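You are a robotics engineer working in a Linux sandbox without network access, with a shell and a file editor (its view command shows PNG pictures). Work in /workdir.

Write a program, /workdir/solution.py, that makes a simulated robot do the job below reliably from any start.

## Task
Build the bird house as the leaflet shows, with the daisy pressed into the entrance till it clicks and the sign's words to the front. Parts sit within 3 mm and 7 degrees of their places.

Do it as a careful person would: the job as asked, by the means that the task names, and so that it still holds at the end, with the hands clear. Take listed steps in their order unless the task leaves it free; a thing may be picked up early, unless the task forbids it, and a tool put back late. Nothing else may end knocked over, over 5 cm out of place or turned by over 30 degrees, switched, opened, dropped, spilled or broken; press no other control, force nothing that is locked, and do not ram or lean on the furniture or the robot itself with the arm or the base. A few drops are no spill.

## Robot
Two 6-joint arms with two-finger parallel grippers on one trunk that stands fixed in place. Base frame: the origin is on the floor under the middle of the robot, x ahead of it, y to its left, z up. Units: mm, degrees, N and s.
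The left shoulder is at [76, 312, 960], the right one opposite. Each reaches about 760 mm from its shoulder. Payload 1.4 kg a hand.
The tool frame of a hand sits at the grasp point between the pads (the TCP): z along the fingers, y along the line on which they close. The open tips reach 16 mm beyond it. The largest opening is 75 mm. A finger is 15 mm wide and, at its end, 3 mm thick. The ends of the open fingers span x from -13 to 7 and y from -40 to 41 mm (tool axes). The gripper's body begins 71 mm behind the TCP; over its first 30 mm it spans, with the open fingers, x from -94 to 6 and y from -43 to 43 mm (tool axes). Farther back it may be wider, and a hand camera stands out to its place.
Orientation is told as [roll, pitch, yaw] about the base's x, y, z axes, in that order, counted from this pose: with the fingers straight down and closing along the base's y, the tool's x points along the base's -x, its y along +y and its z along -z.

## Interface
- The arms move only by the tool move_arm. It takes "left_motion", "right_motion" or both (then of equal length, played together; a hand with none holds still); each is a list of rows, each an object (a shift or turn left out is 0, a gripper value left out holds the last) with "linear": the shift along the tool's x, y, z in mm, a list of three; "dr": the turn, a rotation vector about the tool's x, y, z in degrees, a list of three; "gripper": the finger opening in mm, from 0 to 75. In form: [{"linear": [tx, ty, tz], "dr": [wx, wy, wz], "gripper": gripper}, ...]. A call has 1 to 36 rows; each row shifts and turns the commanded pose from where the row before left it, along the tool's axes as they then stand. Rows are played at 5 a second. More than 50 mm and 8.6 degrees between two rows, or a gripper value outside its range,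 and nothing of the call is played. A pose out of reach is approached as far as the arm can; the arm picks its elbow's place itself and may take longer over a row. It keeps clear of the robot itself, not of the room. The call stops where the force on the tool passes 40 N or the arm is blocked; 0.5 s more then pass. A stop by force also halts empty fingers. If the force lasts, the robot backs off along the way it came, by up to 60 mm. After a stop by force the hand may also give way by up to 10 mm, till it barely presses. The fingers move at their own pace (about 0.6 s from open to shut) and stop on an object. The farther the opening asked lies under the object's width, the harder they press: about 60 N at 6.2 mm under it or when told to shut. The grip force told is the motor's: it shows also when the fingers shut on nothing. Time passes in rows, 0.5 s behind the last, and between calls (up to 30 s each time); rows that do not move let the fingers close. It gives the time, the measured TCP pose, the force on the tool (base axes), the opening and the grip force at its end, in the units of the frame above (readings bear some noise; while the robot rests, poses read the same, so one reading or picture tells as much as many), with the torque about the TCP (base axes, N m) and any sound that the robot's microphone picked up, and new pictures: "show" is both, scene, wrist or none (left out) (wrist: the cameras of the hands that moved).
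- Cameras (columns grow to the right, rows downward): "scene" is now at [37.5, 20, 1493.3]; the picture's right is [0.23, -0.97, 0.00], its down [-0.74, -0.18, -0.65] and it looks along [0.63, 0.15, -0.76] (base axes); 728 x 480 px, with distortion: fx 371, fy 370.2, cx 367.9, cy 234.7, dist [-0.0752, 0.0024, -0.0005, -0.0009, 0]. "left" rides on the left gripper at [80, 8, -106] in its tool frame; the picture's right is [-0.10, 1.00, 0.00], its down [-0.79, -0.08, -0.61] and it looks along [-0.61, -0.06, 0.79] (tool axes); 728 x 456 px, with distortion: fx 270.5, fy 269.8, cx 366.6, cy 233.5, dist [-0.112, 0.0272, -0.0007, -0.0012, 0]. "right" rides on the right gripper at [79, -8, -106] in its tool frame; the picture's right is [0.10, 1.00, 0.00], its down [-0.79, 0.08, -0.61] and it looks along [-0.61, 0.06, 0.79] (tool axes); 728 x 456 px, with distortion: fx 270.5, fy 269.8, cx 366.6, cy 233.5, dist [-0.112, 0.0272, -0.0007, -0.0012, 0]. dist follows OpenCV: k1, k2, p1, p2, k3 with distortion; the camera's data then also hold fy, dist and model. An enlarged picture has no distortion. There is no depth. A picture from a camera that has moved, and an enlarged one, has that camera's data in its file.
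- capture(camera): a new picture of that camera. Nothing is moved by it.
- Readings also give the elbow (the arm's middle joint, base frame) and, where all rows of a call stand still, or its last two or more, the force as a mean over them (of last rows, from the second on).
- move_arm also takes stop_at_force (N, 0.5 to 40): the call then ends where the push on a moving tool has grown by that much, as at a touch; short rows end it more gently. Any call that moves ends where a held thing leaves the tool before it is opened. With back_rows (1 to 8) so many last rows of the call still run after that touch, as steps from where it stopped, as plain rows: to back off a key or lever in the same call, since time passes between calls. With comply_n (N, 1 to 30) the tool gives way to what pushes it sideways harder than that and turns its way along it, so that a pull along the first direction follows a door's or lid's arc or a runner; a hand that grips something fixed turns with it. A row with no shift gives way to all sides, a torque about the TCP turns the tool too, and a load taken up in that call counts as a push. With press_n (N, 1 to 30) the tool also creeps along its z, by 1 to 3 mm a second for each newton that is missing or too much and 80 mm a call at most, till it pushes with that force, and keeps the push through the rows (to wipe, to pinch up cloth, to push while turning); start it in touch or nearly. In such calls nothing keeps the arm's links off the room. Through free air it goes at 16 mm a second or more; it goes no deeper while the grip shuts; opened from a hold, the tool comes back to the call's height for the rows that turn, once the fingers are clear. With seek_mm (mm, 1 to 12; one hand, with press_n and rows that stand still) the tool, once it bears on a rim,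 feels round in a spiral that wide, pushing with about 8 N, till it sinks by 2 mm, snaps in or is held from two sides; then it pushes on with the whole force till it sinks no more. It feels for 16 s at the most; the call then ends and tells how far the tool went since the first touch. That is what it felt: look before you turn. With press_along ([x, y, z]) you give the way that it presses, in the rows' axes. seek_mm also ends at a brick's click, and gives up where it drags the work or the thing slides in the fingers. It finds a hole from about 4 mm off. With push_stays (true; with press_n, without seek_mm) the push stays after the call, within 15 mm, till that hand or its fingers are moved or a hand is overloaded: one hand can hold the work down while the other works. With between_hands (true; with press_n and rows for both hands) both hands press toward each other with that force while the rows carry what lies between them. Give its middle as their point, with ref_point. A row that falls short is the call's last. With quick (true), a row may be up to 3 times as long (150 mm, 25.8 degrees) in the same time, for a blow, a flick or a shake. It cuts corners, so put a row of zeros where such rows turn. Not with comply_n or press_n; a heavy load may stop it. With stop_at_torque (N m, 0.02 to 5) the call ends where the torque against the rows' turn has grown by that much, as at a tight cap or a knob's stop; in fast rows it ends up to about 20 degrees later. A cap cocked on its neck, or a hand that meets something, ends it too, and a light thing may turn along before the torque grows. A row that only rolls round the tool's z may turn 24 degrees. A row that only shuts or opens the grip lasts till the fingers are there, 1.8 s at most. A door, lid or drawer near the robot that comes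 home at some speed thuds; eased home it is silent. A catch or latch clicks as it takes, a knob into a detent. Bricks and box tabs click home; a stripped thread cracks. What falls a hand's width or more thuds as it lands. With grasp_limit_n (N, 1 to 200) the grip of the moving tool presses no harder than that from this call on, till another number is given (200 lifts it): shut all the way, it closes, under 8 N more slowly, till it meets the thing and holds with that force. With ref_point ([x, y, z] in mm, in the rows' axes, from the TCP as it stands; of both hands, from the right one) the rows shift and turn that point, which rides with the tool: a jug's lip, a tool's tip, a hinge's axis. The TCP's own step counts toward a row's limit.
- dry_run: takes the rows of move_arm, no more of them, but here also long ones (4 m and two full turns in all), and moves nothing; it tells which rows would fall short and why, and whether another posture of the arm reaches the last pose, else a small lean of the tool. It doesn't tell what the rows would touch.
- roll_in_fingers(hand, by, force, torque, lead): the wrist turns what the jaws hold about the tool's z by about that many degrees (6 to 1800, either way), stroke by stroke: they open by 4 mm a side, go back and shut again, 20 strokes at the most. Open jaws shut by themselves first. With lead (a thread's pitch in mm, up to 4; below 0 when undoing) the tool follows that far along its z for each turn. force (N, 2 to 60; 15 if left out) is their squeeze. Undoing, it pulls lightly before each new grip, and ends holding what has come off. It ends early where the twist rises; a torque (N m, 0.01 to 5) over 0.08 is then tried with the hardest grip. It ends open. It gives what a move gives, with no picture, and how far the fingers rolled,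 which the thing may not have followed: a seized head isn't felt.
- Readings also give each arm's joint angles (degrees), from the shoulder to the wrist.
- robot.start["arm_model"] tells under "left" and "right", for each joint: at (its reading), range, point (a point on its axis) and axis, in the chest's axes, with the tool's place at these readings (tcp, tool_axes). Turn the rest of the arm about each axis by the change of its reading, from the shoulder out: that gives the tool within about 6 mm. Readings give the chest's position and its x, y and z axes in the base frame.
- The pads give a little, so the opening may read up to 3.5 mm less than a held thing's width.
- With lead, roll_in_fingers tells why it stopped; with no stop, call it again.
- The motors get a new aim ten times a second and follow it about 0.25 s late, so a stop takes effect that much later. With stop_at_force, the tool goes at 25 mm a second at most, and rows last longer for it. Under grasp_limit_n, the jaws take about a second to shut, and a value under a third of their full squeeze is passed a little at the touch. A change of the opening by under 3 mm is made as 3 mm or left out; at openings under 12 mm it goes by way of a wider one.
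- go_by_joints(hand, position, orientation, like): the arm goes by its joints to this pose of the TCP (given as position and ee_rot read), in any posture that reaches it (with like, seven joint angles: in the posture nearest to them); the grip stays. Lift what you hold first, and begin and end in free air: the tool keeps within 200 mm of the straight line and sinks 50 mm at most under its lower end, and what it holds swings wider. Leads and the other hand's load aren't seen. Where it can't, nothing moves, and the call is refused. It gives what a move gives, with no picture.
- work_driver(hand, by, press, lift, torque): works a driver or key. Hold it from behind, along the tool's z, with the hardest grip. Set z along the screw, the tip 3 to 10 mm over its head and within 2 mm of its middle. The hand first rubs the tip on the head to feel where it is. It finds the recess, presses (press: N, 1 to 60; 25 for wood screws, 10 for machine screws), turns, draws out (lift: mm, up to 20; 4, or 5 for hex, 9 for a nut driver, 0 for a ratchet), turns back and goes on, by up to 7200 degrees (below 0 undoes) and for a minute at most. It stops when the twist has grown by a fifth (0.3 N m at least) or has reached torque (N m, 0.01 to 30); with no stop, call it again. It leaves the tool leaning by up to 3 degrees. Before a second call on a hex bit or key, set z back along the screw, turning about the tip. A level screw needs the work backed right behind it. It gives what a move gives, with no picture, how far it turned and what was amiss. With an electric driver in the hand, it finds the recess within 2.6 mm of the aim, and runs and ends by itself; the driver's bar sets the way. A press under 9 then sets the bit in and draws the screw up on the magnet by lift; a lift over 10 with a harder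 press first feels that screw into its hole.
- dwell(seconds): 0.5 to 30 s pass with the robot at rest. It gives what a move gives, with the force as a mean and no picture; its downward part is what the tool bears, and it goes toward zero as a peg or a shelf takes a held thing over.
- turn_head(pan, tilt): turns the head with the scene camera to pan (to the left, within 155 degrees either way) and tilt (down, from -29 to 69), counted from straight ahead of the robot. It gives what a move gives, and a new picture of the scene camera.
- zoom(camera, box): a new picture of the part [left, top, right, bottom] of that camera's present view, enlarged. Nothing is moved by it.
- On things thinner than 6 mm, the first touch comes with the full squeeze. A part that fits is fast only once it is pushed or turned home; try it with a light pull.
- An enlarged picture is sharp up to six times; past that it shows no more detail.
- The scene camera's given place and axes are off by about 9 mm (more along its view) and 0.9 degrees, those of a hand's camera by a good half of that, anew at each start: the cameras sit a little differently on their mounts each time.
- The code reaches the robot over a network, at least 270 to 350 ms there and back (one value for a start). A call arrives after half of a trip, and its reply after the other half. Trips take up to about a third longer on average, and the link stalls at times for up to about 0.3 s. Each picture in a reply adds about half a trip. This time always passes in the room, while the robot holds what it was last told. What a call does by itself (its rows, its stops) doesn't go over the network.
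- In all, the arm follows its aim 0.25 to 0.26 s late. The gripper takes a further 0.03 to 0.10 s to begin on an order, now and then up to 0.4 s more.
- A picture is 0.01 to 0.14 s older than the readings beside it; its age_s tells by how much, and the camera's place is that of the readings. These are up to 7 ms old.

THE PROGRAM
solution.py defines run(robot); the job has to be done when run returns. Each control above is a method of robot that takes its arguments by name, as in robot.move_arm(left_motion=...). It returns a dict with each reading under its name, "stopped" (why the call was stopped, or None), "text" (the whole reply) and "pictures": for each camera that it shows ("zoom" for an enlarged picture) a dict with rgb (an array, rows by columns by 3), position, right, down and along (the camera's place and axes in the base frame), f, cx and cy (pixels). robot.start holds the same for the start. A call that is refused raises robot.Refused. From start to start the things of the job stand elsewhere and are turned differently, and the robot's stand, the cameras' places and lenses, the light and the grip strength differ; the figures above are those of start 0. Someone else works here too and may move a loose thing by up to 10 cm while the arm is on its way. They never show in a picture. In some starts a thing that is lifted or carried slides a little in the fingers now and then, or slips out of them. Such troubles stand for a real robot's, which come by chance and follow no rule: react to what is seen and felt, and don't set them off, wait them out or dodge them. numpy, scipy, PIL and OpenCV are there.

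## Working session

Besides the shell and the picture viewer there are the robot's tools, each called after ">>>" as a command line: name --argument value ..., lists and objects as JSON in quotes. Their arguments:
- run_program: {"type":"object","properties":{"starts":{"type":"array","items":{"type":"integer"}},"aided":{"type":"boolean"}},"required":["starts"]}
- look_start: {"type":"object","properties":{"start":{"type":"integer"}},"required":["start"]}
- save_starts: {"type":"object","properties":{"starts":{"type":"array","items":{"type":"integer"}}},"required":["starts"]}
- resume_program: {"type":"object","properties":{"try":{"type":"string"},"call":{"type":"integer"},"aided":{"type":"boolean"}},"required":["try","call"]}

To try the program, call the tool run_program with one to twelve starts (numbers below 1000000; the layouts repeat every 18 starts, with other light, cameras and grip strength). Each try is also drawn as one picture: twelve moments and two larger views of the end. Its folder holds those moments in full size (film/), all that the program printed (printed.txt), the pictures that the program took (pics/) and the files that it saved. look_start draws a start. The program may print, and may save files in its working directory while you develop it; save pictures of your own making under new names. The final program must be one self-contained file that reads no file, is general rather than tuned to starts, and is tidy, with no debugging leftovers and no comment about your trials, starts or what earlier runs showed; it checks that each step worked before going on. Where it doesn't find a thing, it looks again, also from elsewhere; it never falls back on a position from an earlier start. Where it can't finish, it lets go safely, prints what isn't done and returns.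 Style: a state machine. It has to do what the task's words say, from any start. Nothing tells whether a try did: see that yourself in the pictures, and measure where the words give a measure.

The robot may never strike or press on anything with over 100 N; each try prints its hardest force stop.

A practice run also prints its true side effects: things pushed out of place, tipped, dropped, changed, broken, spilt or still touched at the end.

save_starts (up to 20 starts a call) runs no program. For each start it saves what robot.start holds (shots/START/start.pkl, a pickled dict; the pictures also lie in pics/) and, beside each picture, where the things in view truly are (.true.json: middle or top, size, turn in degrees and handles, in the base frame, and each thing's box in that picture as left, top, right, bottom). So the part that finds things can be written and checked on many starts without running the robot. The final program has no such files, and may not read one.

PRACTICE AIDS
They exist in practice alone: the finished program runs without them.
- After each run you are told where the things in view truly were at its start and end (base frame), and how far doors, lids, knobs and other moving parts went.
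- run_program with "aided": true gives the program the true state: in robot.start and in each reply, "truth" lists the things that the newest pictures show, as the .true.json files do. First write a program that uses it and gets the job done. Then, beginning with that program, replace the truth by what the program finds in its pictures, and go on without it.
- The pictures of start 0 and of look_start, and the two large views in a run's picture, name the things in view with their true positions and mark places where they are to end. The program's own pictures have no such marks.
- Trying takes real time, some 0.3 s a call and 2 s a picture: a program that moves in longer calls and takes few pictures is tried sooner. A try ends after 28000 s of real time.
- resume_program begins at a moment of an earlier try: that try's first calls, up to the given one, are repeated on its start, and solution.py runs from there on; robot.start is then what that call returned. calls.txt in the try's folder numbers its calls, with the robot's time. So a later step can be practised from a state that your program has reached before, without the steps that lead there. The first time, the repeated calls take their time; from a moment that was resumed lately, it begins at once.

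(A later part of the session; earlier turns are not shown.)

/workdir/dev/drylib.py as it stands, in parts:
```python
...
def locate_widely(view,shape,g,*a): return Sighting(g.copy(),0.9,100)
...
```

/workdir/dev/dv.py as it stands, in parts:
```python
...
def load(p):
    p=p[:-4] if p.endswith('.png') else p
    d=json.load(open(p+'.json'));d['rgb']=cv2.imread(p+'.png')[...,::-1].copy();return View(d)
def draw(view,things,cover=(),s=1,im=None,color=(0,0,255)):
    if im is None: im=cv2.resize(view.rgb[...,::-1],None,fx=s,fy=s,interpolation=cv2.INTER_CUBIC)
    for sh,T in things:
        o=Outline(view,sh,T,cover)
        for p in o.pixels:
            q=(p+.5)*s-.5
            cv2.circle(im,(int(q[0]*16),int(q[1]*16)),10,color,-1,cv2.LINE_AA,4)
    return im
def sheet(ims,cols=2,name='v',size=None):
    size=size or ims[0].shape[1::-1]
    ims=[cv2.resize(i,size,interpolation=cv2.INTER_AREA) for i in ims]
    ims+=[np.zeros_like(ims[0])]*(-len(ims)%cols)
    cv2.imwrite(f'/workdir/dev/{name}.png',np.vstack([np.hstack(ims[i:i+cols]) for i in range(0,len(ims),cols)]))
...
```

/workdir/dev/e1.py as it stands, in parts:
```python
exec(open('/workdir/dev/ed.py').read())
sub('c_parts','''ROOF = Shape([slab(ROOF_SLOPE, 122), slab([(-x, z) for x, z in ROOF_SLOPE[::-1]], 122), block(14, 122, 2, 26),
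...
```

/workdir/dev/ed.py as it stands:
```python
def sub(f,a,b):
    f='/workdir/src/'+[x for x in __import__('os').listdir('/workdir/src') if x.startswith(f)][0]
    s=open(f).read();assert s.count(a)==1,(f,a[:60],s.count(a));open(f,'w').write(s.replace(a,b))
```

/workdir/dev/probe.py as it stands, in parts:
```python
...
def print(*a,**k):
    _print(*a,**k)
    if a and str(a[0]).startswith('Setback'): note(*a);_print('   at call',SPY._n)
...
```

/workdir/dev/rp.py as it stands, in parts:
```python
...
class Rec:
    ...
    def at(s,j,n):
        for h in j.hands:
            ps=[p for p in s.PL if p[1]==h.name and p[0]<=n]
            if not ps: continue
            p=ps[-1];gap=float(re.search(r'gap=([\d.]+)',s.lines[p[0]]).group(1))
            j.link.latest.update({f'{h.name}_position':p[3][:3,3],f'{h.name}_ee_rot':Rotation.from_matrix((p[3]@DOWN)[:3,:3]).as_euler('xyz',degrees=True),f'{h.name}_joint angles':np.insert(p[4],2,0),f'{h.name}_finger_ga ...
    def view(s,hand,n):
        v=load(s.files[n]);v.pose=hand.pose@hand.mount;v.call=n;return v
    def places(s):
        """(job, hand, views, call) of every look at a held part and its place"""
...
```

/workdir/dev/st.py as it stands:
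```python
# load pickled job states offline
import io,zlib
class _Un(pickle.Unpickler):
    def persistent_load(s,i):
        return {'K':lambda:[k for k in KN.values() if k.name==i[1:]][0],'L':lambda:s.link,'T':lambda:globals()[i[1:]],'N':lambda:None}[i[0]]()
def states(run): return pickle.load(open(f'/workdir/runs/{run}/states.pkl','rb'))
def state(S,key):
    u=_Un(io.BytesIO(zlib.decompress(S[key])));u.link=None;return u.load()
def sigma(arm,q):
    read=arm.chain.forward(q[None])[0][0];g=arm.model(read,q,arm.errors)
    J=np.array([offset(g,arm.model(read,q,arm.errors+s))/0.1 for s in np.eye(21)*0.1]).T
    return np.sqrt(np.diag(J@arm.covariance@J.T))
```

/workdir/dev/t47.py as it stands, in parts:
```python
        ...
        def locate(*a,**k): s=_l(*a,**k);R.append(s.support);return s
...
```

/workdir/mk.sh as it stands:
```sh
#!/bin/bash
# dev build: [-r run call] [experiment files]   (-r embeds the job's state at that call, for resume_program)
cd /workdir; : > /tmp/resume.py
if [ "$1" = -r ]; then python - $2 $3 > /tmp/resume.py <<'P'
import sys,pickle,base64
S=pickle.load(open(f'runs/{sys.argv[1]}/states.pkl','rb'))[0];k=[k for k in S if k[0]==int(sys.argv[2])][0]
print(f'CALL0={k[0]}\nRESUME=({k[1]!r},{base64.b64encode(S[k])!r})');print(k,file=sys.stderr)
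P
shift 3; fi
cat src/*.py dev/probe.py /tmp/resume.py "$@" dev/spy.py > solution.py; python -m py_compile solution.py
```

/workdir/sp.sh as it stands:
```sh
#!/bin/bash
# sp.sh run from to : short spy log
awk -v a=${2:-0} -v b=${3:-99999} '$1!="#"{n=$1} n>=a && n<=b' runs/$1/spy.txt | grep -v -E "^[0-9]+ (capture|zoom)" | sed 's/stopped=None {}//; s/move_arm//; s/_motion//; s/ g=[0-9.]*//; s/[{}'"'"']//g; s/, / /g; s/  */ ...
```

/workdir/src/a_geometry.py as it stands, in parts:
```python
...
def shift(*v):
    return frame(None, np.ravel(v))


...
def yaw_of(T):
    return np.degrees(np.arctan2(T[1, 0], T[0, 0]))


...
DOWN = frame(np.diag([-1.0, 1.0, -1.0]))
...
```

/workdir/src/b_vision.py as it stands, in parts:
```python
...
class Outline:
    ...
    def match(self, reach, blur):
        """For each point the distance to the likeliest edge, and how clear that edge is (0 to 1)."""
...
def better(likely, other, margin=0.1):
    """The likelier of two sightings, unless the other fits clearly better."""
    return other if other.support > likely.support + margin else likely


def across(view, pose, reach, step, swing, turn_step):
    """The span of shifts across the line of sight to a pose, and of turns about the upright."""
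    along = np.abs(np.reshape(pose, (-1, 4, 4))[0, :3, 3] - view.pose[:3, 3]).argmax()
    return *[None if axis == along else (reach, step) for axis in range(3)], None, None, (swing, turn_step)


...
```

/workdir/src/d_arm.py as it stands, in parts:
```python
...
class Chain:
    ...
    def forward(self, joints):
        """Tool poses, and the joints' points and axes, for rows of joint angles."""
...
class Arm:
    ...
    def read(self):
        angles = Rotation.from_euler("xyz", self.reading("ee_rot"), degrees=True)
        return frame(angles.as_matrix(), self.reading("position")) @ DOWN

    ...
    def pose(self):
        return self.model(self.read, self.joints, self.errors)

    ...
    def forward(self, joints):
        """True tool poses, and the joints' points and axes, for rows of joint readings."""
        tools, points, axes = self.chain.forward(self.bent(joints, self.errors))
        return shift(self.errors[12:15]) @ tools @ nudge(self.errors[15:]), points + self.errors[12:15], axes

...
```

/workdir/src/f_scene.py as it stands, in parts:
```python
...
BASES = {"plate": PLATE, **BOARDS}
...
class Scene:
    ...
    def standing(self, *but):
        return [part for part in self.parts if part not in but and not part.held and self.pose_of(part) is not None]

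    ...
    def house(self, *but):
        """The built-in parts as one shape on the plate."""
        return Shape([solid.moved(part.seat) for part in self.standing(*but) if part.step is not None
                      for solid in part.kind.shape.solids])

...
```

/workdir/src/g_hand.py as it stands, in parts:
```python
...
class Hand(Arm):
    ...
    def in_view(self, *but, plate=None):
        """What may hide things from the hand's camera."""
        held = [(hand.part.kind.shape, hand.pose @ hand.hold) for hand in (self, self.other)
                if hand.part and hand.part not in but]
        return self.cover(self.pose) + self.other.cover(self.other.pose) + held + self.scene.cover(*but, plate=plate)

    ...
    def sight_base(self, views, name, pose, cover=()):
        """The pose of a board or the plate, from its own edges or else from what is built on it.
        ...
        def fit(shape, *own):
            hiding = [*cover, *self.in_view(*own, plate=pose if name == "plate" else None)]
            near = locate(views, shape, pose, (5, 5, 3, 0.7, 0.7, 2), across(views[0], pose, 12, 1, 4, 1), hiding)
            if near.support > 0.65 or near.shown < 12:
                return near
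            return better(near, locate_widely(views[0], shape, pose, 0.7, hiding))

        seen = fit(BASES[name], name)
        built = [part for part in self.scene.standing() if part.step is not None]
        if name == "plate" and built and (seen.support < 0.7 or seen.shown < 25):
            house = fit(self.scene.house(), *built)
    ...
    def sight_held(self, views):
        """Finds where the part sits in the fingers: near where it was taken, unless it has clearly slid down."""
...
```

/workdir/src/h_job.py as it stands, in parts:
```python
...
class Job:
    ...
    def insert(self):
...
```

View /workdir/runs/033_start121/film.png

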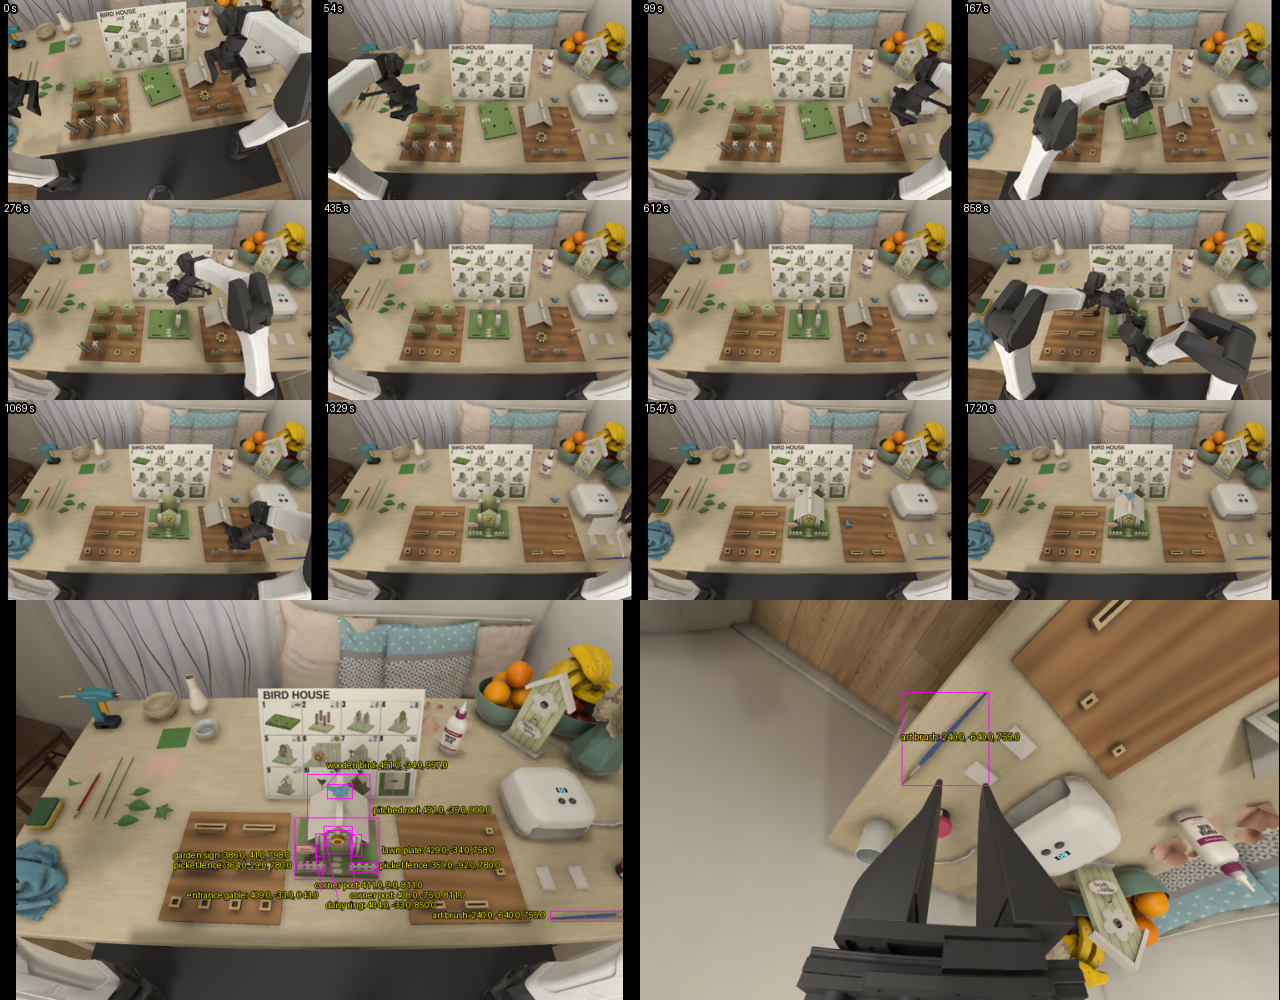

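```bash
cd /workdir && ./sp.sh 033_start121 790 812 150; awk '$1>=794 && $1<=812' runs/033_start121/vision.txt | cut -c1-150; cat src/b_vision.py | sed -n '/^def locate/,$p'
```

```text
# mouth [[-19.3 0.1 4.2]] rot [-1.7 -0. 0.6] lag [6.4 0.8 1.9]
791 right: 7 t=1605.7 p=[454.9 -49.8 993.1] r=[3.5 -69.7 84.6] f=[1.7 -0.4 0.3] gap=51.5 
792 right: 4 t=1607.4 p=[453.5 -49.9 987.6] r=[2.6 -69.8 85.3] f=[-0.1 0.0 0.3] gap=51.5 
# mouth [[-1.1 2.6 3.8]] rot [-1. -0.2 0. ] lag [6.8 1. 3. ]
795 right: 4 t=1611.1 p=[451.8 -47.0 991.2] r=[4.4 -68.6 83.7] f=[0.2 -0.2 -1.2] gap=51.5 
796 right: 4 t=1612.7 p=[451.8 -46.7 986.0] r=[2.9 -68.8 85.1] f=[-0.2 0.1 0.4] gap=51.5 
# mouth [[0.8 0.7 2.2]] rot [-0.2 -0.3 -0.3] lag [5.4 0.3 2.7]
799 right: 4 t=1616.5 p=[453.1 -45.8 983.9] r=[0.5 -68.6 87.8] f=[0.2 -1.2 0.4] gap=51.5 
# lead -2.6 -> [-0.8 -0.2 -0. -0. 0.6 0.1]
800 right: 20 t=1621.5 p=[452.2 -45.0 977.5] r=[1.5 -68.1 86.8] f=[0.2 -1.2 0.6] gap=51.5 
# rub -5.5 -> [ 0.3 -0.9 -6.5 0.5 0.2 0.1]
801 right: 2 t=1622.8 p=[452.4 -44.8 973.3] r=[0.6 -68.2 87.6] f=[1.0 -0.6 0.4] gap=51.5 
802 right: 2 t=1624.2 p=[453.0 -45.0 973.2] r=[0.1 -68.3 88.0] f=[-0.8 -0.3 0.5] gap=51.5 
803 right: 1 t=1625.3 p=[453.0 -45.0 973.5] r=[0.1 -68.1 88.0] f=[-1.6 -0.1 0.5] gap=51.5 
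804 right: 1 t=1626.5 p=[452.6 -44.7 973.3] r=[0.3 -68.1 87.9] f=[0.7 -0.3 -0.5] gap=51.5 
805 right: 1 t=1627.5 p=[452.3 -45.2 974.9] r=[1.5 -68.0 86.6] f=[-2.2 1.0 -0.9] gap=51.5 
# push_home [ 0.2 -0.7 2.4 0.6 0.2 -0.1]
# release bird None R53/70
806 right: 1 t=1628.8 p=[452.1 -44.8 974.9] r=[1.6 -67.9 86.6] f=[-1.5 0.2 -0.1] gap=61.4 
807 right: 8 t=1631.3 p=[450.1 -86.4 987.6] r=[2.6 -67.6 85.6] f=[-2.5 0.7 -0.7] gap=61.4 
# check bird None R53/70
# seat (np.True_ array([ 0.1 0.2 0.1 -1. -1.2 -0.8]))
# survey bird None R53/70
810 right: 30 t=1642.6 p=[195.2 -523.7 1020.6] r=[0.6 -4.5 -55.0] f=[1.6 -2.1 1.2] gap=61.4 
811 turn_head pan: 0 tilt: 52 t=1643.9 p=[195.4 -524.1 1020.6] r=[0.6 -4.6 -54.9] f=[0.7 0.1 0.3] gap=61.4 
794 bird sup=0.80 n=261 d=[ 0.8  -0.89 -0.99 -0.34 -0.81  0.35] at=[464.1 -39.3 959.9] yaw=176.9 up=1.00
794 bird sup=0.79 n=270 d=[ 0.81 -0.96 -0.98 -0.56 -0.78  0.2 ] at=[464.1 -39.3 959.9] yaw=176.8 up=1.00
794 plate sup=0.00 n=0 d=[0. 0. 0. 0. 0. 0.] at=[443.5 -38.6 764.1] yaw=-92.9 up=1.00
794 house sup=0.72 n=95 d=[-0.45 -1.04  0.39  0.02 -0.36  0.13] at=[442.5 -38.1 764.5] yaw=-92.7 up=1.00
794 roof sup=0.74 n=104 d=[-0.02 -0.05 -0.03  0.04  0.41  0.11] at=[463.1 -37.3 918.6] yaw=86.9 up=1.00
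798 bird sup=0.81 n=273 d=[ 0.82 -0.81 -0.98 -0.09 -0.79  0.21] at=[462.3 -36.7 958.2] yaw=176.9 up=1.00
798 bird sup=0.82 n=279 d=[ 0.83 -0.82 -0.99 -0.2  -0.77  0.27] at=[462.3 -36.7 958.2] yaw=176.9 up=1.00
798 plate sup=0.00 n=0 d=[0. 0. 0. 0. 0. 0.] at=[442.5 -38.1 764.5] yaw=-92.7 up=1.00
798 house sup=0.75 n=95 d=[ 0.25 -0.13  0.01 -0.02 -0.16  0.19] at=[442.3 -38.4 764.5] yaw=-92.6 up=1.00
798 roof sup=0.73 n=104 d=[-0.04 -0.04 -0.02  0.02  0.26  0.05] at=[463.1 -37.1 918.5] yaw=87.2 up=1.00
809 plate sup=0.00 n=0 d=[0. 0. 0. 0. 0. 0.] at=[441.7 -36.  766. ] yaw=-92.5 up=1.00
809 house sup=0.63 n=94 d=[ 1.46  2.4  -2.13  0.15 -0.29 -0.1 ] at=[444.1 -37.6 763.9] yaw=-92.6 up=1.00
809 house sup=0.76 n=52 d=[ 0.66  4.38 -2.    0.92 -0.13 -1.9 ] at=[446.1 -36.8 764. ] yaw=-94.4 up=1.00
809 house sup=0.78 n=52 d=[ 3.82  0.36 -0.2   0.18  0.67 -0.52] at=[446.1 -40.7 764. ] yaw=-94.9 up=1.00
809 bird sup=0.83 n=234 d=[ 0.14  0.23  0.08 -0.99 -1.17 -0.84] at=[464.8 -37.7 944.4] yaw=174.3 up=1.00
812 plate sup=0.96 n=126 d=[ 0.   -0.    0.06 -0.   -0.   -0.  ] at=[441.7 -36.  766.1] yaw=-92.5 up=1.00
812 left sup=0.83 n=417 d=[ 0.01  0.01  0.04  0.   -0.   -0.01] at=[401.2 232.6 756. ] yaw=-91.2 up=1.00
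812 right sup=0.80 n=213 d=[-0.27 -0.03  0.04  0.   -0.    0.04] at=[ 395.4 -337.5  756. ] yaw=-90.8 up=1.00
def locate(views, shape, guesses, spread, span=None, cover=(), axes=None):
    """Fits a shape near a guessed pose, or near the best of several.

    It shifts and turns in the given axes, or else about its middle. The span is the grid that is searched in the
    first view; further views add detail.
    """
    def begin(guess):
        pivot = shift(apply(guess, shape.middle)) if axes is None else axes
        local = inv(pivot) @ guess
        fit = Fit([(views[0], shape, lambda v: pivot @ nudge(v) @ local, cover)], spread)
        return fit.search(trials, 2.0) if span else fit

    def finish(fit):
        fit.refine((10, 7, 5, 3, 2) if span else (5, 3, 2))
        fit.items = [(view, *fit.items[0][1:]) for view in views]
        fit.refine((5, 3, 2, 2) if len(views) > 1 else (2,))
        return Sighting(fit.items[0][2](fit.value), fit.support, fit.shown)

    trials = grid(*span) if span else None
    fits = sorted(map(begin, np.reshape(guesses, (-1, 4, 4))), key=lambda fit: -fit.merit)
    return max(map(finish, fits[:4]), key=lambda seen: seen.support)


def better(likely, other, margin=0.1):
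    """The likelier of two sightings, unless the other fits clearly better."""
    return other if other.support > likely.support + margin else likely


def across(view, pose, reach, step, swing, turn_step):
    """The span of shifts across the line of sight to a pose, and of turns about the upright."""
    along = np.abs(np.reshape(pose, (-1, 4, 4))[0, :3, 3] - view.pose[:3, 3]).argmax()
    return *[None if axis == along else (reach, step) for axis in range(3)], None, None, (swing, turn_step)


def locate_widely(view, shape, pose, doubt, cover):
    """Fits a plate or a board that may be 40 mm and 6 degrees from the pose, times the doubt."""
    spread = np.array((20, 20, 12, 4, 4, 5)) * doubt
    guesses = [shift(step * doubt) @ pose for step in grid((28, 28), (28, 28), (12, 12))]
    seen = locate([view], shape, guesses, spread, across(view, pose, *np.array((14, 2, 6, 2)) * doubt), cover)
    if seen.support > 0.8:
        return seen
    guesses = [seen.pose @ nudge(step * doubt) for step in grid(None, None, (6, 6), (3, 3), (3, 3), None)]
    return better(seen, locate([view], shape, guesses, spread / 2, across(view, pose, 6, 1, 3, 1), cover), 0)
```

```bash
cd /workdir && awk '$1>=776 && $1<=791' runs/033_start121/vision.txt | cut -c1-150; ./sp.sh 033_start121 776 791 150; python dev/show.py 033_start121 785 786 raw
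```

```text
782 bird sup=0.83 n=213 d=[ 0.82 -1.39 -1.01 -0.73 -0.83  0.32] at=[463.9 -36.2 992.3] yaw=177.4 up=1.00
782 bird sup=0.82 n=210 d=[ 0.81 -1.61 -0.99 -1.59 -0.96 -0.19] at=[463.9 -36.  992.3] yaw=176.9 up=1.00
782 plate sup=0.00 n=0 d=[0. 0. 0. 0. 0. 0.] at=[441.7 -36.  766. ] yaw=-92.5 up=1.00
782 house sup=0.83 n=72 d=[-0.51  0.13 -1.6   0.05  0.29  0.04] at=[441.9 -35.5 764.4] yaw=-92.4 up=1.00
782 roof sup=0.85 n=89 d=[-0.    0.05  0.01 -0.05 -0.08 -0.14] at=[462.8 -37.2 918.4] yaw=87.2 up=1.00
786 bird sup=0.83 n=262 d=[ 0.81 -1.   -0.99 -0.24 -0.8   0.35] at=[464.  -37.1 967.9] yaw=177.8 up=1.00
786 bird sup=0.79 n=273 d=[ 0.81 -1.06 -0.99 -0.55 -0.83  0.18] at=[464.  -37.1 967.9] yaw=177.7 up=1.00
786 plate sup=0.00 n=0 d=[0. 0. 0. 0. 0. 0.] at=[441.9 -35.3 764.8] yaw=-92.5 up=1.00
786 house sup=0.41 n=92 d=[ 2.13  2.27 -0.84  0.12  0.01 -0.09] at=[444.  -37.5 763.9] yaw=-92.5 up=1.00
786 house sup=0.54 n=47 d=[0.87 1.43 0.84 0.13 0.8  0.18] at=[462.8 -36.2 765.6] yaw=-92.3 up=1.00
786 house sup=0.54 n=47 d=[-3.15  1.31  0.03  0.   -0.96  0.01] at=[464.3 -33.1 765.8] yaw=-92.3 up=1.00
786 roof sup=0.55 n=97 d=[-0.13  0.03  0.06  0.01 -0.21  0.04] at=[483.3 -40.  919.6] yaw=87.4 up=1.00
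790 bird sup=0.80 n=270 d=[ 0.82 -0.95 -1.   -0.37 -0.79  0.15] at=[483.3 -40.  960. ] yaw=177.3 up=1.00
790 bird sup=0.80 n=263 d=[ 0.81 -0.96 -1.01 -0.56 -0.8   0.17] at=[483.3 -40.  960. ] yaw=177.3 up=1.00
790 plate sup=0.00 n=0 d=[0. 0. 0. 0. 0. 0.] at=[462.8 -36.2 765.6] yaw=-92.3 up=1.00
790 house sup=0.52 n=94 d=[ 0.59 -3.71 -0.79 -0.04  0.24 -0.29] at=[459.1 -36.6 764.8] yaw=-92.6 up=1.00
790 house sup=0.72 n=49 d=[-3.09  0.24 -0.99  0.06  0.83 -0.51] at=[443.6 -33.1 764.6] yaw=-92.8 up=1.00
790 house sup=0.81 n=33 d=[ 5.52  0.14 -0.54 -0.04 -0.18 -0.08] at=[443.5 -38.6 764.1] yaw=-92.9 up=1.00
790 roof sup=0.72 n=57 d=[-0.07  0.   -0.   -0.03  0.22 -0.09] at=[464.1 -38.8 918.2] yaw=86.7 up=1.00
776 right: 4 t=1574.3 p=[429.2 -239.9 775.8] r=[-0.7 22.1 -45.8] f=[-1.3 -0.5 2.7] gap=67.2 
777 right: 1 t=1576.2 p=[428.4 -239.4 775.8] r=[-0.9 22.3 -46.1] f=[0.4 -1.0 2.2] gap=51.5 
778 right: 6 t=1578.2 p=[426.1 -237.8 801.0] r=[-1.1 22.5 -46.1] f=[1.6 -0.8 -1.4] gap=51.5 
# steady bird None R53/70
# carry bird None R53/70
779 right: 36 t=1586.4 p=[446.4 -49.1 1033.0] r=[3.2 -70.2 85.1] f=[2.0 -0.2 0.8] gap=51.5 
780 right: 1 t=1587.5 p=[453.3 -47.1 1020.4] r=[3.6 -70.1 84.8] f=[-0.7 -0.4 -0.3] gap=51.5 
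# mouth [[-0.9 -1.5 36.4]] rot [-0.3 -0.4 0.2] lag [5.2 0.5 2.6]
# insert bird None R53/70
783 right: 4 t=1591.2 p=[453.6 -47.6 1006.1] r=[1.8 -70.0 86.9] f=[0.0 0.1 0.4] gap=51.5 
784 right: 4 t=1592.9 p=[453.3 -47.9 995.6] r=[1.5 -70.0 87.2] f=[-0.8 -0.7 0.7] gap=51.5 
# mouth [[19.4 -2.8 10.7]] rot [1.3 0.2 0.4] lag [6.8 0.8 2.9]
787 right: 5 t=1598.0 p=[470.9 -51.1 995.6] r=[2.5 -71.0 86.0] f=[-2.5 0.4 -0.4] gap=51.5 
788 right: 4 t=1599.7 p=[472.7 -51.3 987.7] r=[2.1 -71.3 86.3] f=[0.3 0.4 1.4] gap=51.5 
# mouth [[-19.3 0.1 4.2]] rot [-1.7 -0. 0.6] lag [6.4 0.8 1.9]
791 right: 7 t=1605.7 p=[454.9 -49.8 993.1] r=[3.5 -69.7 84.6] f=[1.7 -0.4 0.3] gap=51.5 
```

```bash
cd /workdir && cat > dev/t51.py <<'E'
import re,glob,numpy as np
for f in sorted(glob.glob('/workdir/runs/03[1-3]*/vision.txt')):
    L=[]
    for l in open(f):
        m=re.match(r'(\d+) (.*?) sup=([\d.]+) n=(\d+) .* at=\[(.*?)\]',l)
        L.append((int(m[1]),m[2],float(m[3]),int(m[4]),np.array(m[5].split(),float)))
    i=0
    while i<len(L):
        j=i
        while j<len(L) and L[j][:2]==L[i][:2]: j+=1
        g=L[i:j]
        if g[0][1] in('plate','house','left','right') and len(g)>1 and g[0][0]>60:
            w=max(g[1:],key=lambda e:e[2])
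            print(f.split('/')[-2],g[0][0],g[0][1],'near %.2f/%d'%g[0][2:4],'wide %.2f/%d'%w[2:4],'jump',(w[4]-g[0][4]).round(0),'TAKEN' if w[2]>g[0][2]+0.1 else '')
        i=j
E
python dev/t51.py
```

```text
031_start10 418 house near 0.63/207 wide 0.64/206 jump [-0. -0.  0.] 
031_start10 458 right near 0.34/51 wide 0.78/54 jump [ 0. -0. -6.] TAKEN
031_start15 406 house near 0.62/417 wide 0.66/213 jump [-0. -0.  0.] 
031_start15 693 plate near 0.61/13 wide 0.28/6 jump [ 0. -0. -0.] 
031_start15 697 house near 0.63/238 wide 0.64/193 jump [ 0. -0.  0.] 
031_start15 738 right near 0.64/41 wide 0.92/43 jump [ 1. -0. -2.] TAKEN
031_start15 747 right near 0.63/85 wide 0.85/47 jump [ 1.  0. -2.] TAKEN
031_start15 766 right near 0.62/89 wide 0.79/59 jump [-0. -1. -2.] TAKEN
031_start15 828 house near 0.64/186 wide 0.70/164 jump [-2. -0.  0.] 
031_start16 385 house near 0.57/524 wide 0.63/261 jump [ 1. -0. -1.] 
031_start16 651 plate near 0.57/13 wide 0.35/8 jump [20.  8. 12.] 
031_start9 344 house near 0.58/443 wide 0.66/226 jump [ 0. -0.  0.] 
031_start9 563 house near 0.65/102 wide 0.69/66 jump [0. 0. 2.] 
031_start9 568 house near 0.59/105 wide 0.65/58 jump [-7. -4.  9.] 
032_start109 608 house near 0.61/164 wide 0.53/122 jump [ 1. -1. -1.] 
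032_start109 612 house near 0.56/172 wide 0.58/142 jump [-1.  0. -0.] 
032_start110 389 house near 0.62/394 wide 0.68/195 jump [-0.  0.  0.] 
032_start110 449 house near 0.63/214 wide 0.75/212 jump [-0.  1.  0.] TAKEN
032_start110 493 right near 0.35/48 wide 0.76/58 jump [ -6.  -1. -10.] TAKEN
032_start110 617 house near 0.61/188 wide 0.70/105 jump [ 1.  0. -0.] 
032_start110 632 house near 0.41/58 wide 0.74/27 jump [ 4. -1. -1.] TAKEN
032_start110 639 right near 0.65/42 wide 0.85/42 jump [ 3. -2. -4.] TAKEN
032_start110 757 house near 0.65/99 wide 0.68/52 jump [-0.  1. -0.] 
032_start111 517 right near 0.58/125 wide 0.65/126 jump [-0.  0. -2.] 
032_start111 684 house near 0.61/136 wide 0.69/115 jump [-1. -2. -1.] 
032_start111 723 right near 0.56/34 wide 0.81/35 jump [ 1. -0. -2.] TAKEN
032_start116 388 house near 0.63/462 wide 0.68/235 jump [-0. -0.  0.] 
032_start116 441 right near 0.65/53 wide 0.81/60 jump [-1.  0. -3.] TAKEN
032_start116 633 right near 0.55/51 wide 0.92/51 jump [ 0.  1. -2.] TAKEN
032_start119 586 plate near 0.53/227 wide 0.95/126 jump [-0. -1. -1.] TAKEN
032_start119 626 house near 0.64/299 wide 0.71/257 jump [-1.  0. -1.] 
032_start119 754 house near 0.59/164 wide 0.66/140 jump [-1. -0.  0.] 
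032_start121 365 house near 0.63/360 wide 0.70/169 jump [ 0.  0. -0.] 
032_start121 695 house near 0.48/171 wide 0.66/79 jump [ 1. -5.  2.] TAKEN
032_start121 699 house near 0.62/195 wide 0.68/122 jump [-1.  4. -3.] 
032_start121 703 house near 0.63/162 wide 0.68/97 jump [-1.  3. -3.] 
032_start121 726 house near 0.62/473 wide 0.62/473 jump [0. 0. 0.] 
032_start14 435 right near 0.65/86 wide 0.85/89 jump [-0. -0. -5.] TAKEN
032_start14 605 house near 0.64/170 wide 0.62/127 jump [1. 0. 1.] 
032_start14 609 house near 0.61/180 wide 0.62/147 jump [0. 1. 1.] 
032_start14 624 house near 0.62/218 wide 0.75/95 jump [-2.  2.  0.] TAKEN
033_start121 786 house near 0.41/92 wide 0.54/47 jump [19.  1.  2.] TAKEN
033_start121 790 house near 0.52/94 wide 0.81/33 jump [-16.  -2.  -1.] TAKEN
033_start121 809 house near 0.63/94 wide 0.78/52 jump [ 2. -3.  0.] TAKEN
```

```bash
cd /workdir && cat dev/show.py; python dev/show.py 033_start121 786
```

```text
# usage: show.py run call [call...] : pictures used in the fits logged at these calls, with fitted outlines
exec(open('/workdir/dev/dv.py').read())
SH={k.name:k.shape for k in (A_POST,A_WALL,A_GABLE,AN_ENTRANCE,A_DAISY,A_SIGN,A_FENCE,A_ROOF,A_BIRD)};SH.update(BASES)
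def pic(run,n):
    fs=sorted(glob.glob(f'/workdir/runs/{run}/pics/*.png'),key=lambda p:int(p.split('/')[-1].split('_')[0]));fs=[f for f in fs if '/000_' not in f]
    ns=[int(l.split()[0]) for l in open(f'/workdir/runs/{run}/spy.txt') if l.split()[1] in ('capture','zoom','turn_head')]
    return load(fs[len(fs)-len(ns)+ns.index(n)])
def show(run,calls,overlay=True,s=1):
    L=pickle.load(open(f'/workdir/runs/{run}/log.pkl','rb'));ims=[]
    for c in calls:
        es=[e for e in L if any(n==c for n,_ in e[2])]
        v=pic(run,c)
        im=cv2.resize(v.rgb[...,::-1],None,fx=s,fy=s,interpolation=cv2.INTER_CUBIC)
        if es and overlay:
            v.pose=[p for n,p in es[0][2] if n==c][0]
            things=[(SH[e[1]],e[4]) for e in es if e[1] in SH]
            for k,t in enumerate(things): draw(v,[t],[o for o in things if o[0] is not t[0]],s,im,[(0,0,255),(255,0,0),(0,255,255),(255,0,255)][k%4])
        cv2.putText(im,str(c),(5,20),0,.7,(255,255,255),2);ims.append(im)
    return ims
if __name__=='__main__':
    a=sys.argv[1:];raw='raw' in a;a=[x for x in a if x!='raw']
    ims=show(a[0],[int(x) for x in a[1:]],not raw);sheet(ims,2 if len(ims)>1 else 1,size=(728,456))
```

```bash
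cd /workdir && cat > dev/t52.py <<'E'
exec(open('/workdir/dev/rp.py').read())
R=Rec('033_start121')
ims=[]
for j,h,views,n in R.places():
    if n not in (782,786,790,794): continue
    sc=j.scene;house=sc.house();built=[p for p in sc.standing() if p.step is not None]
    print(n,h.pose[:3,3].round(1))
    h.sight_held(views)
    base=sc.bases['plate']
    hiding=h.in_view(*built,plate=base)
    near=locate(views,house,base,(5,5,3,.7,.7,2),across(views[0],base,12,1,4,1),hiding)
    print('  near',round(near.support,2),near.shown,near.pose[:3,3].round(1),round(yaw_of(near.pose),1),across(views[0],base,12,1,4,1))
    for dz in(-2,2):
        s=locate(views,house,shift(0,0,dz)@base,(5,5,3,.7,.7,2),across(views[0],base,12,1,4,1),hiding);print('   dz',dz,round(s.support,2),s.shown,s.pose[:3,3].round(1),round(yaw_of(s.pose),1))
    if n in(786,794):
      for v in views:
        im=v.rgb[...,::-1].copy();draw(v,[(house,near.pose)],hiding,1,im,(0,0,255));ims.append(im)
sheet(ims,2,size=(728,456))
E
python dev/t52.py
```

```text
782 [ 465.1  -49.2 1019.5]Traceback (most recent call last):
  File "/workdir/dev/t52.py", line 8, in <module>
    h.sight_held(views)
    ~~~~~~~~~~~~^^^^^^^
  File "/workdir/src/g_hand.py", line 183, in sight_held
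    kind, hand, cover = self.part.kind, self.pose, self.in_view(self.part)
                                                   ~~~~~~~~~~~~^^^^^^^^^^^
  File "/workdir/src/g_hand.py", line 99, in in_view
    return self.cover(self.pose) + self.other.cover(self.other.pose) + held + self.scene.cover(*but, plate=plate)
                                                    ^^^^^^^^^^^^^^^
  File "/workdir/src/d_arm.py", line 145, in pose
    return self.model(self.read, self.joints, self.errors)
                      ^^^^^^^^^
  File "/workdir/src/d_arm.py", line 128, in read
    angles = Rotation.from_euler("xyz", self.reading("ee_rot"), degrees=True)
                                        ~~~~~~~~~~~~^^^^^^^^^^
  File "/workdir/src/d_arm.py", line 124, in reading
    return self.link.latest[f"{self.name}_{key}"]
           ~~~~~~~~~~~~~~~~^^^^^^^^^^^^^^^^^^^^^^
KeyError: 'left_ee_rot'
```

View /workdir/dev/v.png

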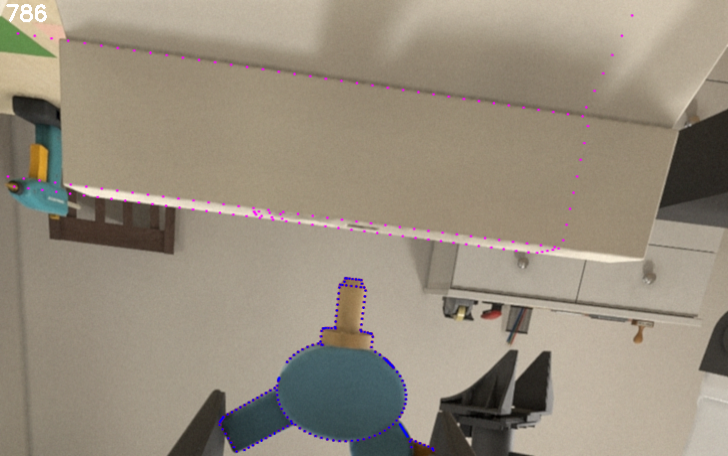

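```bash
cd /workdir && python - <<'E'
import re
s=open('dev/rp.py').read()
s=s.replace("            if not ps: continue\n","""            if not ps:
                if f'{h.name}_position' not in j.link.latest:
                    T=h.chain.forward(h.parking[None])[0][0]
                    j.link.latest.update({f'{h.name}_position':T[:3,3],f'{h.name}_ee_rot':Rotation.from_matrix((T@DOWN)[:3,:3]).as_euler('xyz',degrees=True),f'{h.name}_joint angles':np.insert(h.parking,2,0),f'{h.name}_finger_gap':75})
                continue
""")
open('dev/rp.py','w').write(s)
E
python dev/t52.py; sed -n '/^class Fit/,/^def locate(/p' src/b_vision.py
```

```text
class Fit:
    """Fits unknowns so that shapes meet the edges in pictures.

    Each item is (view, shape, a function from the unknowns to the shape's pose, what may cover it, which points
    count). The spread tells how far each unknown may lie from zero.
    """

    def __init__(self, items, spread):
        self.items = [tuple(item) + ((), None)[len(item) - 3:] for item in items]
        self.spread = np.array(spread, float)
        self.value = np.zeros(len(self.spread))
        self.support, self.shown, self.merit = 0.0, 0.0, -1.0

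    def outlines(self):
        found = [(Outline(view, shape, pose(self.value), cover, only), pose)
                 for view, shape, pose, cover, only in self.items]
        return [(outline, pose) for outline, pose in found if len(outline.points)]

    def slopes(self, outlines):
        steps = np.diag(np.minimum(self.spread, 1.0) * 0.02)
        return np.concatenate([np.array([outline.moves(pose(self.value + step)) / step.sum() for step in steps]).T
                               for outline, pose in outlines])

    def search(self, trials, blur):
        """Goes to that one of many changes of the unknowns at which most edges are met."""
        outlines = self.outlines()
        if not outlines:
            return self
        pick = slice(None, None, 1 + sum(len(o.points) for o, _ in outlines) // 500)
        moves = np.float32(self.slopes(outlines)[pick]) @ np.float32(trials).T / (blur / 2)
        reach = min(int(np.abs(moves).max()) + 1, 300)
        strength = np.concatenate([o.profile(reach * blur / 2, blur, blur / 2)[1] for o, _ in outlines])[pick]
        share = np.concatenate([o.share for o, _ in outlines])[pick]
        clear = strength / (strength + 3 * FAINT_EDGE)
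        clear = (clear - cv2.blur(clear, (21, 1))) * share[:, None]
        columns = (moves + reach + 0.5).astype(int).clip(0, 2 * reach)
        merit = np.take_along_axis(clear, columns, 1).sum(0) / share.sum()
        merit -= 0.002 * (((self.value + trials) / self.spread) ** 2).sum(1)
        self.value, self.merit = self.value + trials[merit.argmax()], merit.max()
        return self

    def refine(self, reaches=(8, 5, 3, 2, 2)):
        for reach in reaches:
            outlines = self.outlines()
            if not outlines:
                self.support, self.shown = 0.0, 0.0
                return self
            blur = 0.8 if reach < 4 else 1.4 if reach < 10 else 2.4
            gap, clear = np.concatenate([o.match(reach, blur) for o, _ in outlines], 1)
            share = np.concatenate([o.share for o, _ in outlines])
            slopes = self.slopes(outlines)
            change = np.zeros(len(self.value))
            for scale in reach * np.array([1.0, 0.6, 0.4, 0.3, 0.3]):
                rest = gap - slopes @ change
                weight = share * clear / (1 + (rest / scale) ** 2) ** 2 / (2 * scale) ** 2
                normal = slopes.T @ (slopes * weight[:, None]) + np.diag(self.spread ** -2)
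                change = np.linalg.solve(normal, slopes.T @ (weight * gap) - self.value / self.spread ** 2)
            self.value = self.value + change
            met = share * clear * (np.abs(gap - slopes @ change) < 1.0)
            self.support, self.shown = met.sum() / max(share.sum(), 20), share.sum()
        return self


def grid(*axes):
    """All combinations of values; each axis is (half its range, its step), or None for zero alone."""
    ranges = [[0.0] if axis is None else np.arange(-round(axis[0] / axis[1]), round(axis[0] / axis[1]) + 1) * axis[1]
              for axis in axes]
    return np.stack(np.meshgrid(*ranges, indexing="ij"), -1).reshape(-1, len(axes))


Sighting = collections.namedtuple("Sighting", "pose support shown")


def locate(views, shape, guesses, spread, span=None, cover=(), axes=None):Traceback (most recent call last):
  File "/workdir/dev/t52.py", line 4, in <module>
    for j,h,views,n in R.places():
                       ~~~~~~~~^^
  File "<string>", line 35, in places
  File "<string>", line 16, in job
  File "<string>", line 22, in at
  File "/workdir/src/d_arm.py", line 47, in forward
    links[..., :3, 3] = self.points - np.einsum("njab,jb->nja", turns, self.points)
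                                      ~~~~~~~~~^^^^^^^^^^^^^^^^^^^^^^^^^^^^^^^^^^^^
    return c_einsum(*operands, **kwargs)
ValueError: operand has more dimensions than subscripts given in einstein sum, but no '...' ellipsis provided to broadcast the extra dimensions.
```

```bash
cd /workdir && sed -i 's/h.chain.forward(h.parking\[None\])/h.chain.forward(h.parking)/; s/np.insert(h.parking,2,0)/np.insert(h.parking[0],2,0)/' dev/rp.py && python dev/t52.py
```

```text
782 [ 465.1  -49.2 1019.5]
  near 0.83 71.62754227623742 [441.9 -35.5 764.4] -92.4 ((12, 1), (12, 1), None, None, None, (4, 1))
   dz -2 0.83 71.62754227623742 [441.9 -35.5 764.4] -92.4
   dz 2 0.84 71.62754227623742 [441.9 -35.5 764.4] -92.4
786 [464.9 -49.5 995.1]
  near 0.7 93.26316230276814 [443.  -34.7 765.4] -92.9 ((12, 1), (12, 1), None, None, None, (4, 1))
   dz -2 0.71 93.26316230276814 [443.  -34.7 765.4] -92.9
   dz 2 0.7 93.26316230276814 [443.1 -34.8 765.5] -92.9
790 [484.3 -53.  986.9]
  near 0.7 80.22805311331523 [443.4 -38.2 764.2] -92.6 ((12, 1), (12, 1), None, None, None, (4, 1))
   dz -2 0.7 80.22805311331523 [443.4 -38.2 764.2] -92.7
   dz 2 0.47 57.57748056720727 [443.4 -36.3 766. ] -92.7
794 [465.1 -51.6 987.1]
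  near 0.69 95.42234002944024 [442.5 -37.5 764.6] -92.7 ((12, 1), (12, 1), None, None, None, (4, 1))
   dz -2 0.7 95.42234002944024 [442.5 -37.6 764.6] -92.7
   dz 2 0.67 94.88254559777221 [443.8 -37.9 765.4] -92.3
```

```bash
cd /workdir && python - <<'E'
exec(open('/workdir/dev/ed.py').read())
sub('g_hand','''            hiding = [*cover, *self.in_view(*own, plate=pose if name == "plate" else None)]
            near = locate(views, shape, pose, (5, 5, 3, 0.7, 0.7, 2), across(views[0], pose, 12, 1, 4, 1), hiding)
            if near.support > 0.65 or near.shown < 12:
                return near
            return better(near, locate_widely(views[0], shape, pose, 0.7, hiding))

''','''            hiding = [*cover, *self.in_view(*own, plate=pose if name == "plate" else None)]
            near = locate(views, shape, pose, spread, span, hiding)
            if near.support > 0.65 or near.shown < 12:
                return near
            guesses = [locate_widely(views[0], shape, pose, 0.7, hiding).pose, shift(-2 * Z) @ pose, shift(2 * Z) @ pose]
            return better(near, locate(views, shape, guesses, spread, span, hiding), 0.06)

        spread, span = (5, 5, 3, 0.7, 0.7, 2), across(views[0], pose, 12, 1, 4, 1)
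''')
E
cat > dev/t53.py <<'E'
exec(open('/workdir/dev/rp.py').read())
want={}
for l in os.popen('python /workdir/dev/t51.py'):
    a=l.split();want.setdefault(a[0],{})[int(a[1])]=l.strip()
for run in want:
    R=Rec(run);L=pickle.load(open(f'/workdir/runs/{run}/log.pkl','rb'))
    for j,h,views,n in R.places():
        if n not in want[run]: continue
        base=[e for e in L if e[0]==n and e[1] in BASES][0][3]
        try: h.sight_held(views)
        except Trouble: pass
        b=h.sight_base(views,j.plan.goal.base,base)
        print(want[run][n],'| new',None if b is None else (b-base)[:3,3].round(1),flush=True)
E
python dev/t53.py
```

```text
031_start15 693 plate near 0.61/13 wide 0.28/6 jump [ 0. -0. -0.] | new [ 3.3 -2.2 -2. ]
031_start15 697 house near 0.63/238 wide 0.64/193 jump [ 0. -0.  0.] | new [ 0.3 -0.6  0.9]
031_start15 747 right near 0.63/85 wide 0.85/47 jump [ 1.  0. -2.] TAKEN | new [-1.9 -0.4 -4.4]
031_start9 563 house near 0.65/102 wide 0.69/66 jump [0. 0. 2.] | new [-2.9 -0.3  3.2]
031_start9 568 house near 0.59/105 wide 0.65/58 jump [-7. -4.  9.] | new [-2.4  0.1  2.3]
032_start109 608 house near 0.61/164 wide 0.53/122 jump [ 1. -1. -1.] | new [ 0.2 -0.6  0. ]
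032_start109 612 house near 0.56/172 wide 0.58/142 jump [-1.  0. -0.] | new [-0.3 -0.3  0.8]
032_start110 617 house near 0.61/188 wide 0.70/105 jump [ 1.  0. -0.] | new [-0.7 -0.3  1.1]
032_start110 757 house near 0.65/99 wide 0.68/52 jump [-0.  1. -0.] | new [-0.2 -0.7 -0.4]
032_start111 684 house near 0.61/136 wide 0.69/115 jump [-1. -2. -1.] | new [-0.6  0.4  0.2]
032_start119 586 plate near 0.53/227 wide 0.95/126 jump [-0. -1. -1.] TAKEN | new [-0.3  0.4 -0.2]
032_start119 626 house near 0.64/299 wide 0.71/257 jump [-1.  0. -1.] | new [-0.4 -0.6 -0.4]
032_start121 695 house near 0.48/171 wide 0.66/79 jump [ 1. -5.  2.] TAKEN | new [ 0.  -5.2  4.4]
032_start121 699 house near 0.62/195 wide 0.68/122 jump [-1.  4. -3.] | new [1.  4.5 1.5]
032_start121 703 house near 0.63/162 wide 0.68/97 jump [-1.  3. -3.] | new [ 0.7 -0.5 -0.6]
032_start14 605 house near 0.64/170 wide 0.62/127 jump [1. 0. 1.] | new [ 0.6 -0.2  0.2]
032_start14 609 house near 0.61/180 wide 0.62/147 jump [0. 1. 1.] | new [-0.4  0.2 -0. ]
033_start121 786 house near 0.41/92 wide 0.54/47 jump [19.  1.  2.] TAKEN | new [1.2 1.1 0.7]
033_start121 790 house near 0.52/94 wide 0.81/33 jump [-16.  -2.  -1.] TAKEN | new [-19.4  -2.9  -1.4]
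```

```bash
cd /workdir && grep -H "^Setback" runs/02[4-9]*/printed.txt runs/03*/printed.txt | sed 's/runs\///; s/\/printed.txt//' | sort | uniq -c | cut -c1-120; awk 'length>120' src/*.py
```

```text
     12 024_start0:Setback: the bird cannot be brought to its place.
      1 024_start0:Setback: the bird is not where it was.
     13 024_start1:Setback: the bird cannot be brought to its place.
      1 024_start2:Setback: the bird does not go in.
      1 024_start2:Setback: the bird has slid in the fingers.
     10 024_start2:Setback: the bird is not where it was.
      1 024_start2:Setback: the fence has slid in the fingers.
      1 024_start3:Setback: the sign has slid in the fingers.
      1 024_start3:Setback: the sign is not to be seen in its place.
      7 025_start7:Setback: the plate or board is not where it was.
      7 025_start8:Setback: the right arm was stopped on its way.
      1 028_start11:Setback: the left arm finds no clear way.
     14 028_start11:Setback: the left arm was stopped on its way.
      1 028_start11:Setback: the left hand's camera does not find the plate.
      7 028_start21:Setback: the fence is not where it was.
      1 028_start21:Setback: the left board is not to be seen.
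      5 028_start21:Setback: the right arm was stopped on its way.
      1 028_start21:Setback: the sign sticks on its way in.
      7 028_start25:Setback: the daisy is not where it was.
      1 028_start4:Setback: the daisy is not to be seen in its place.
      1 028_start4:Setback: the left arm was stopped on its way.
      6 028_start4:Setback: the right arm was stopped on its way.
      1 028_start4:Setback: the side wall does not go in.
      2 029_start11:Setback: the post has slid in the fingers.
      4 029_start11:Setback: the right arm was stopped on its way.
      3 029_start12:Setback: the left arm was stopped on its way.
      1 029_start12:Setback: the roof has slid in the fingers.
      2 029_start21:Setback: the plain gable is not to be seen in its place.
      7 029_start21:Setback: the plate or board is not where it was.
      1 029_start25:Setback: the daisy has slid in the fingers.
      1 029_start25:Setback: the daisy is not to be seen in its place.
      1 029_start25:Setback: the entrance gable is not where it was.
      1 029_start25:Setback: the post has slid in the fingers.
      1 029_start25:Setback: the post is not where it was.
      6 029_start4:Setback: the bird does not sit right.
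      6 031_start14:Setback: the plate is not to be seen.
      2 031_start16:Setback: the bird is not where it was.
      1 032_start119:Setback: the roof sticks on its way in.
      6 032_start121:Setback: the bird cannot be brought to its place.
      1 032_start121:Setback: the roof has slid in the fingers.
      1 032_start121:Setback: the roof sticks on its way in.
            guesses = [locate_widely(views[0], shape, pose, 0.7, hiding).pose, shift(-2 * Z) @ pose, shift(2 * Z) @ pose]
```

```bash
cd /workdir && python - <<'E'
exec(open('/workdir/dev/ed.py').read())
sub('g_hand','''            guesses = [locate_widely(views[0], shape, pose, 0.7, hiding).pose, shift(-2 * Z) @ pose, shift(2 * Z) @ pose]
''','''            guesses = [shift(-2 * Z) @ pose, shift(2 * Z) @ pose, locate_widely(views[0], shape, pose, 0.7, hiding)[0]]
''')
E
awk 'length>120' src/*.py; ./mk.sh
```

```text
(no output)
```

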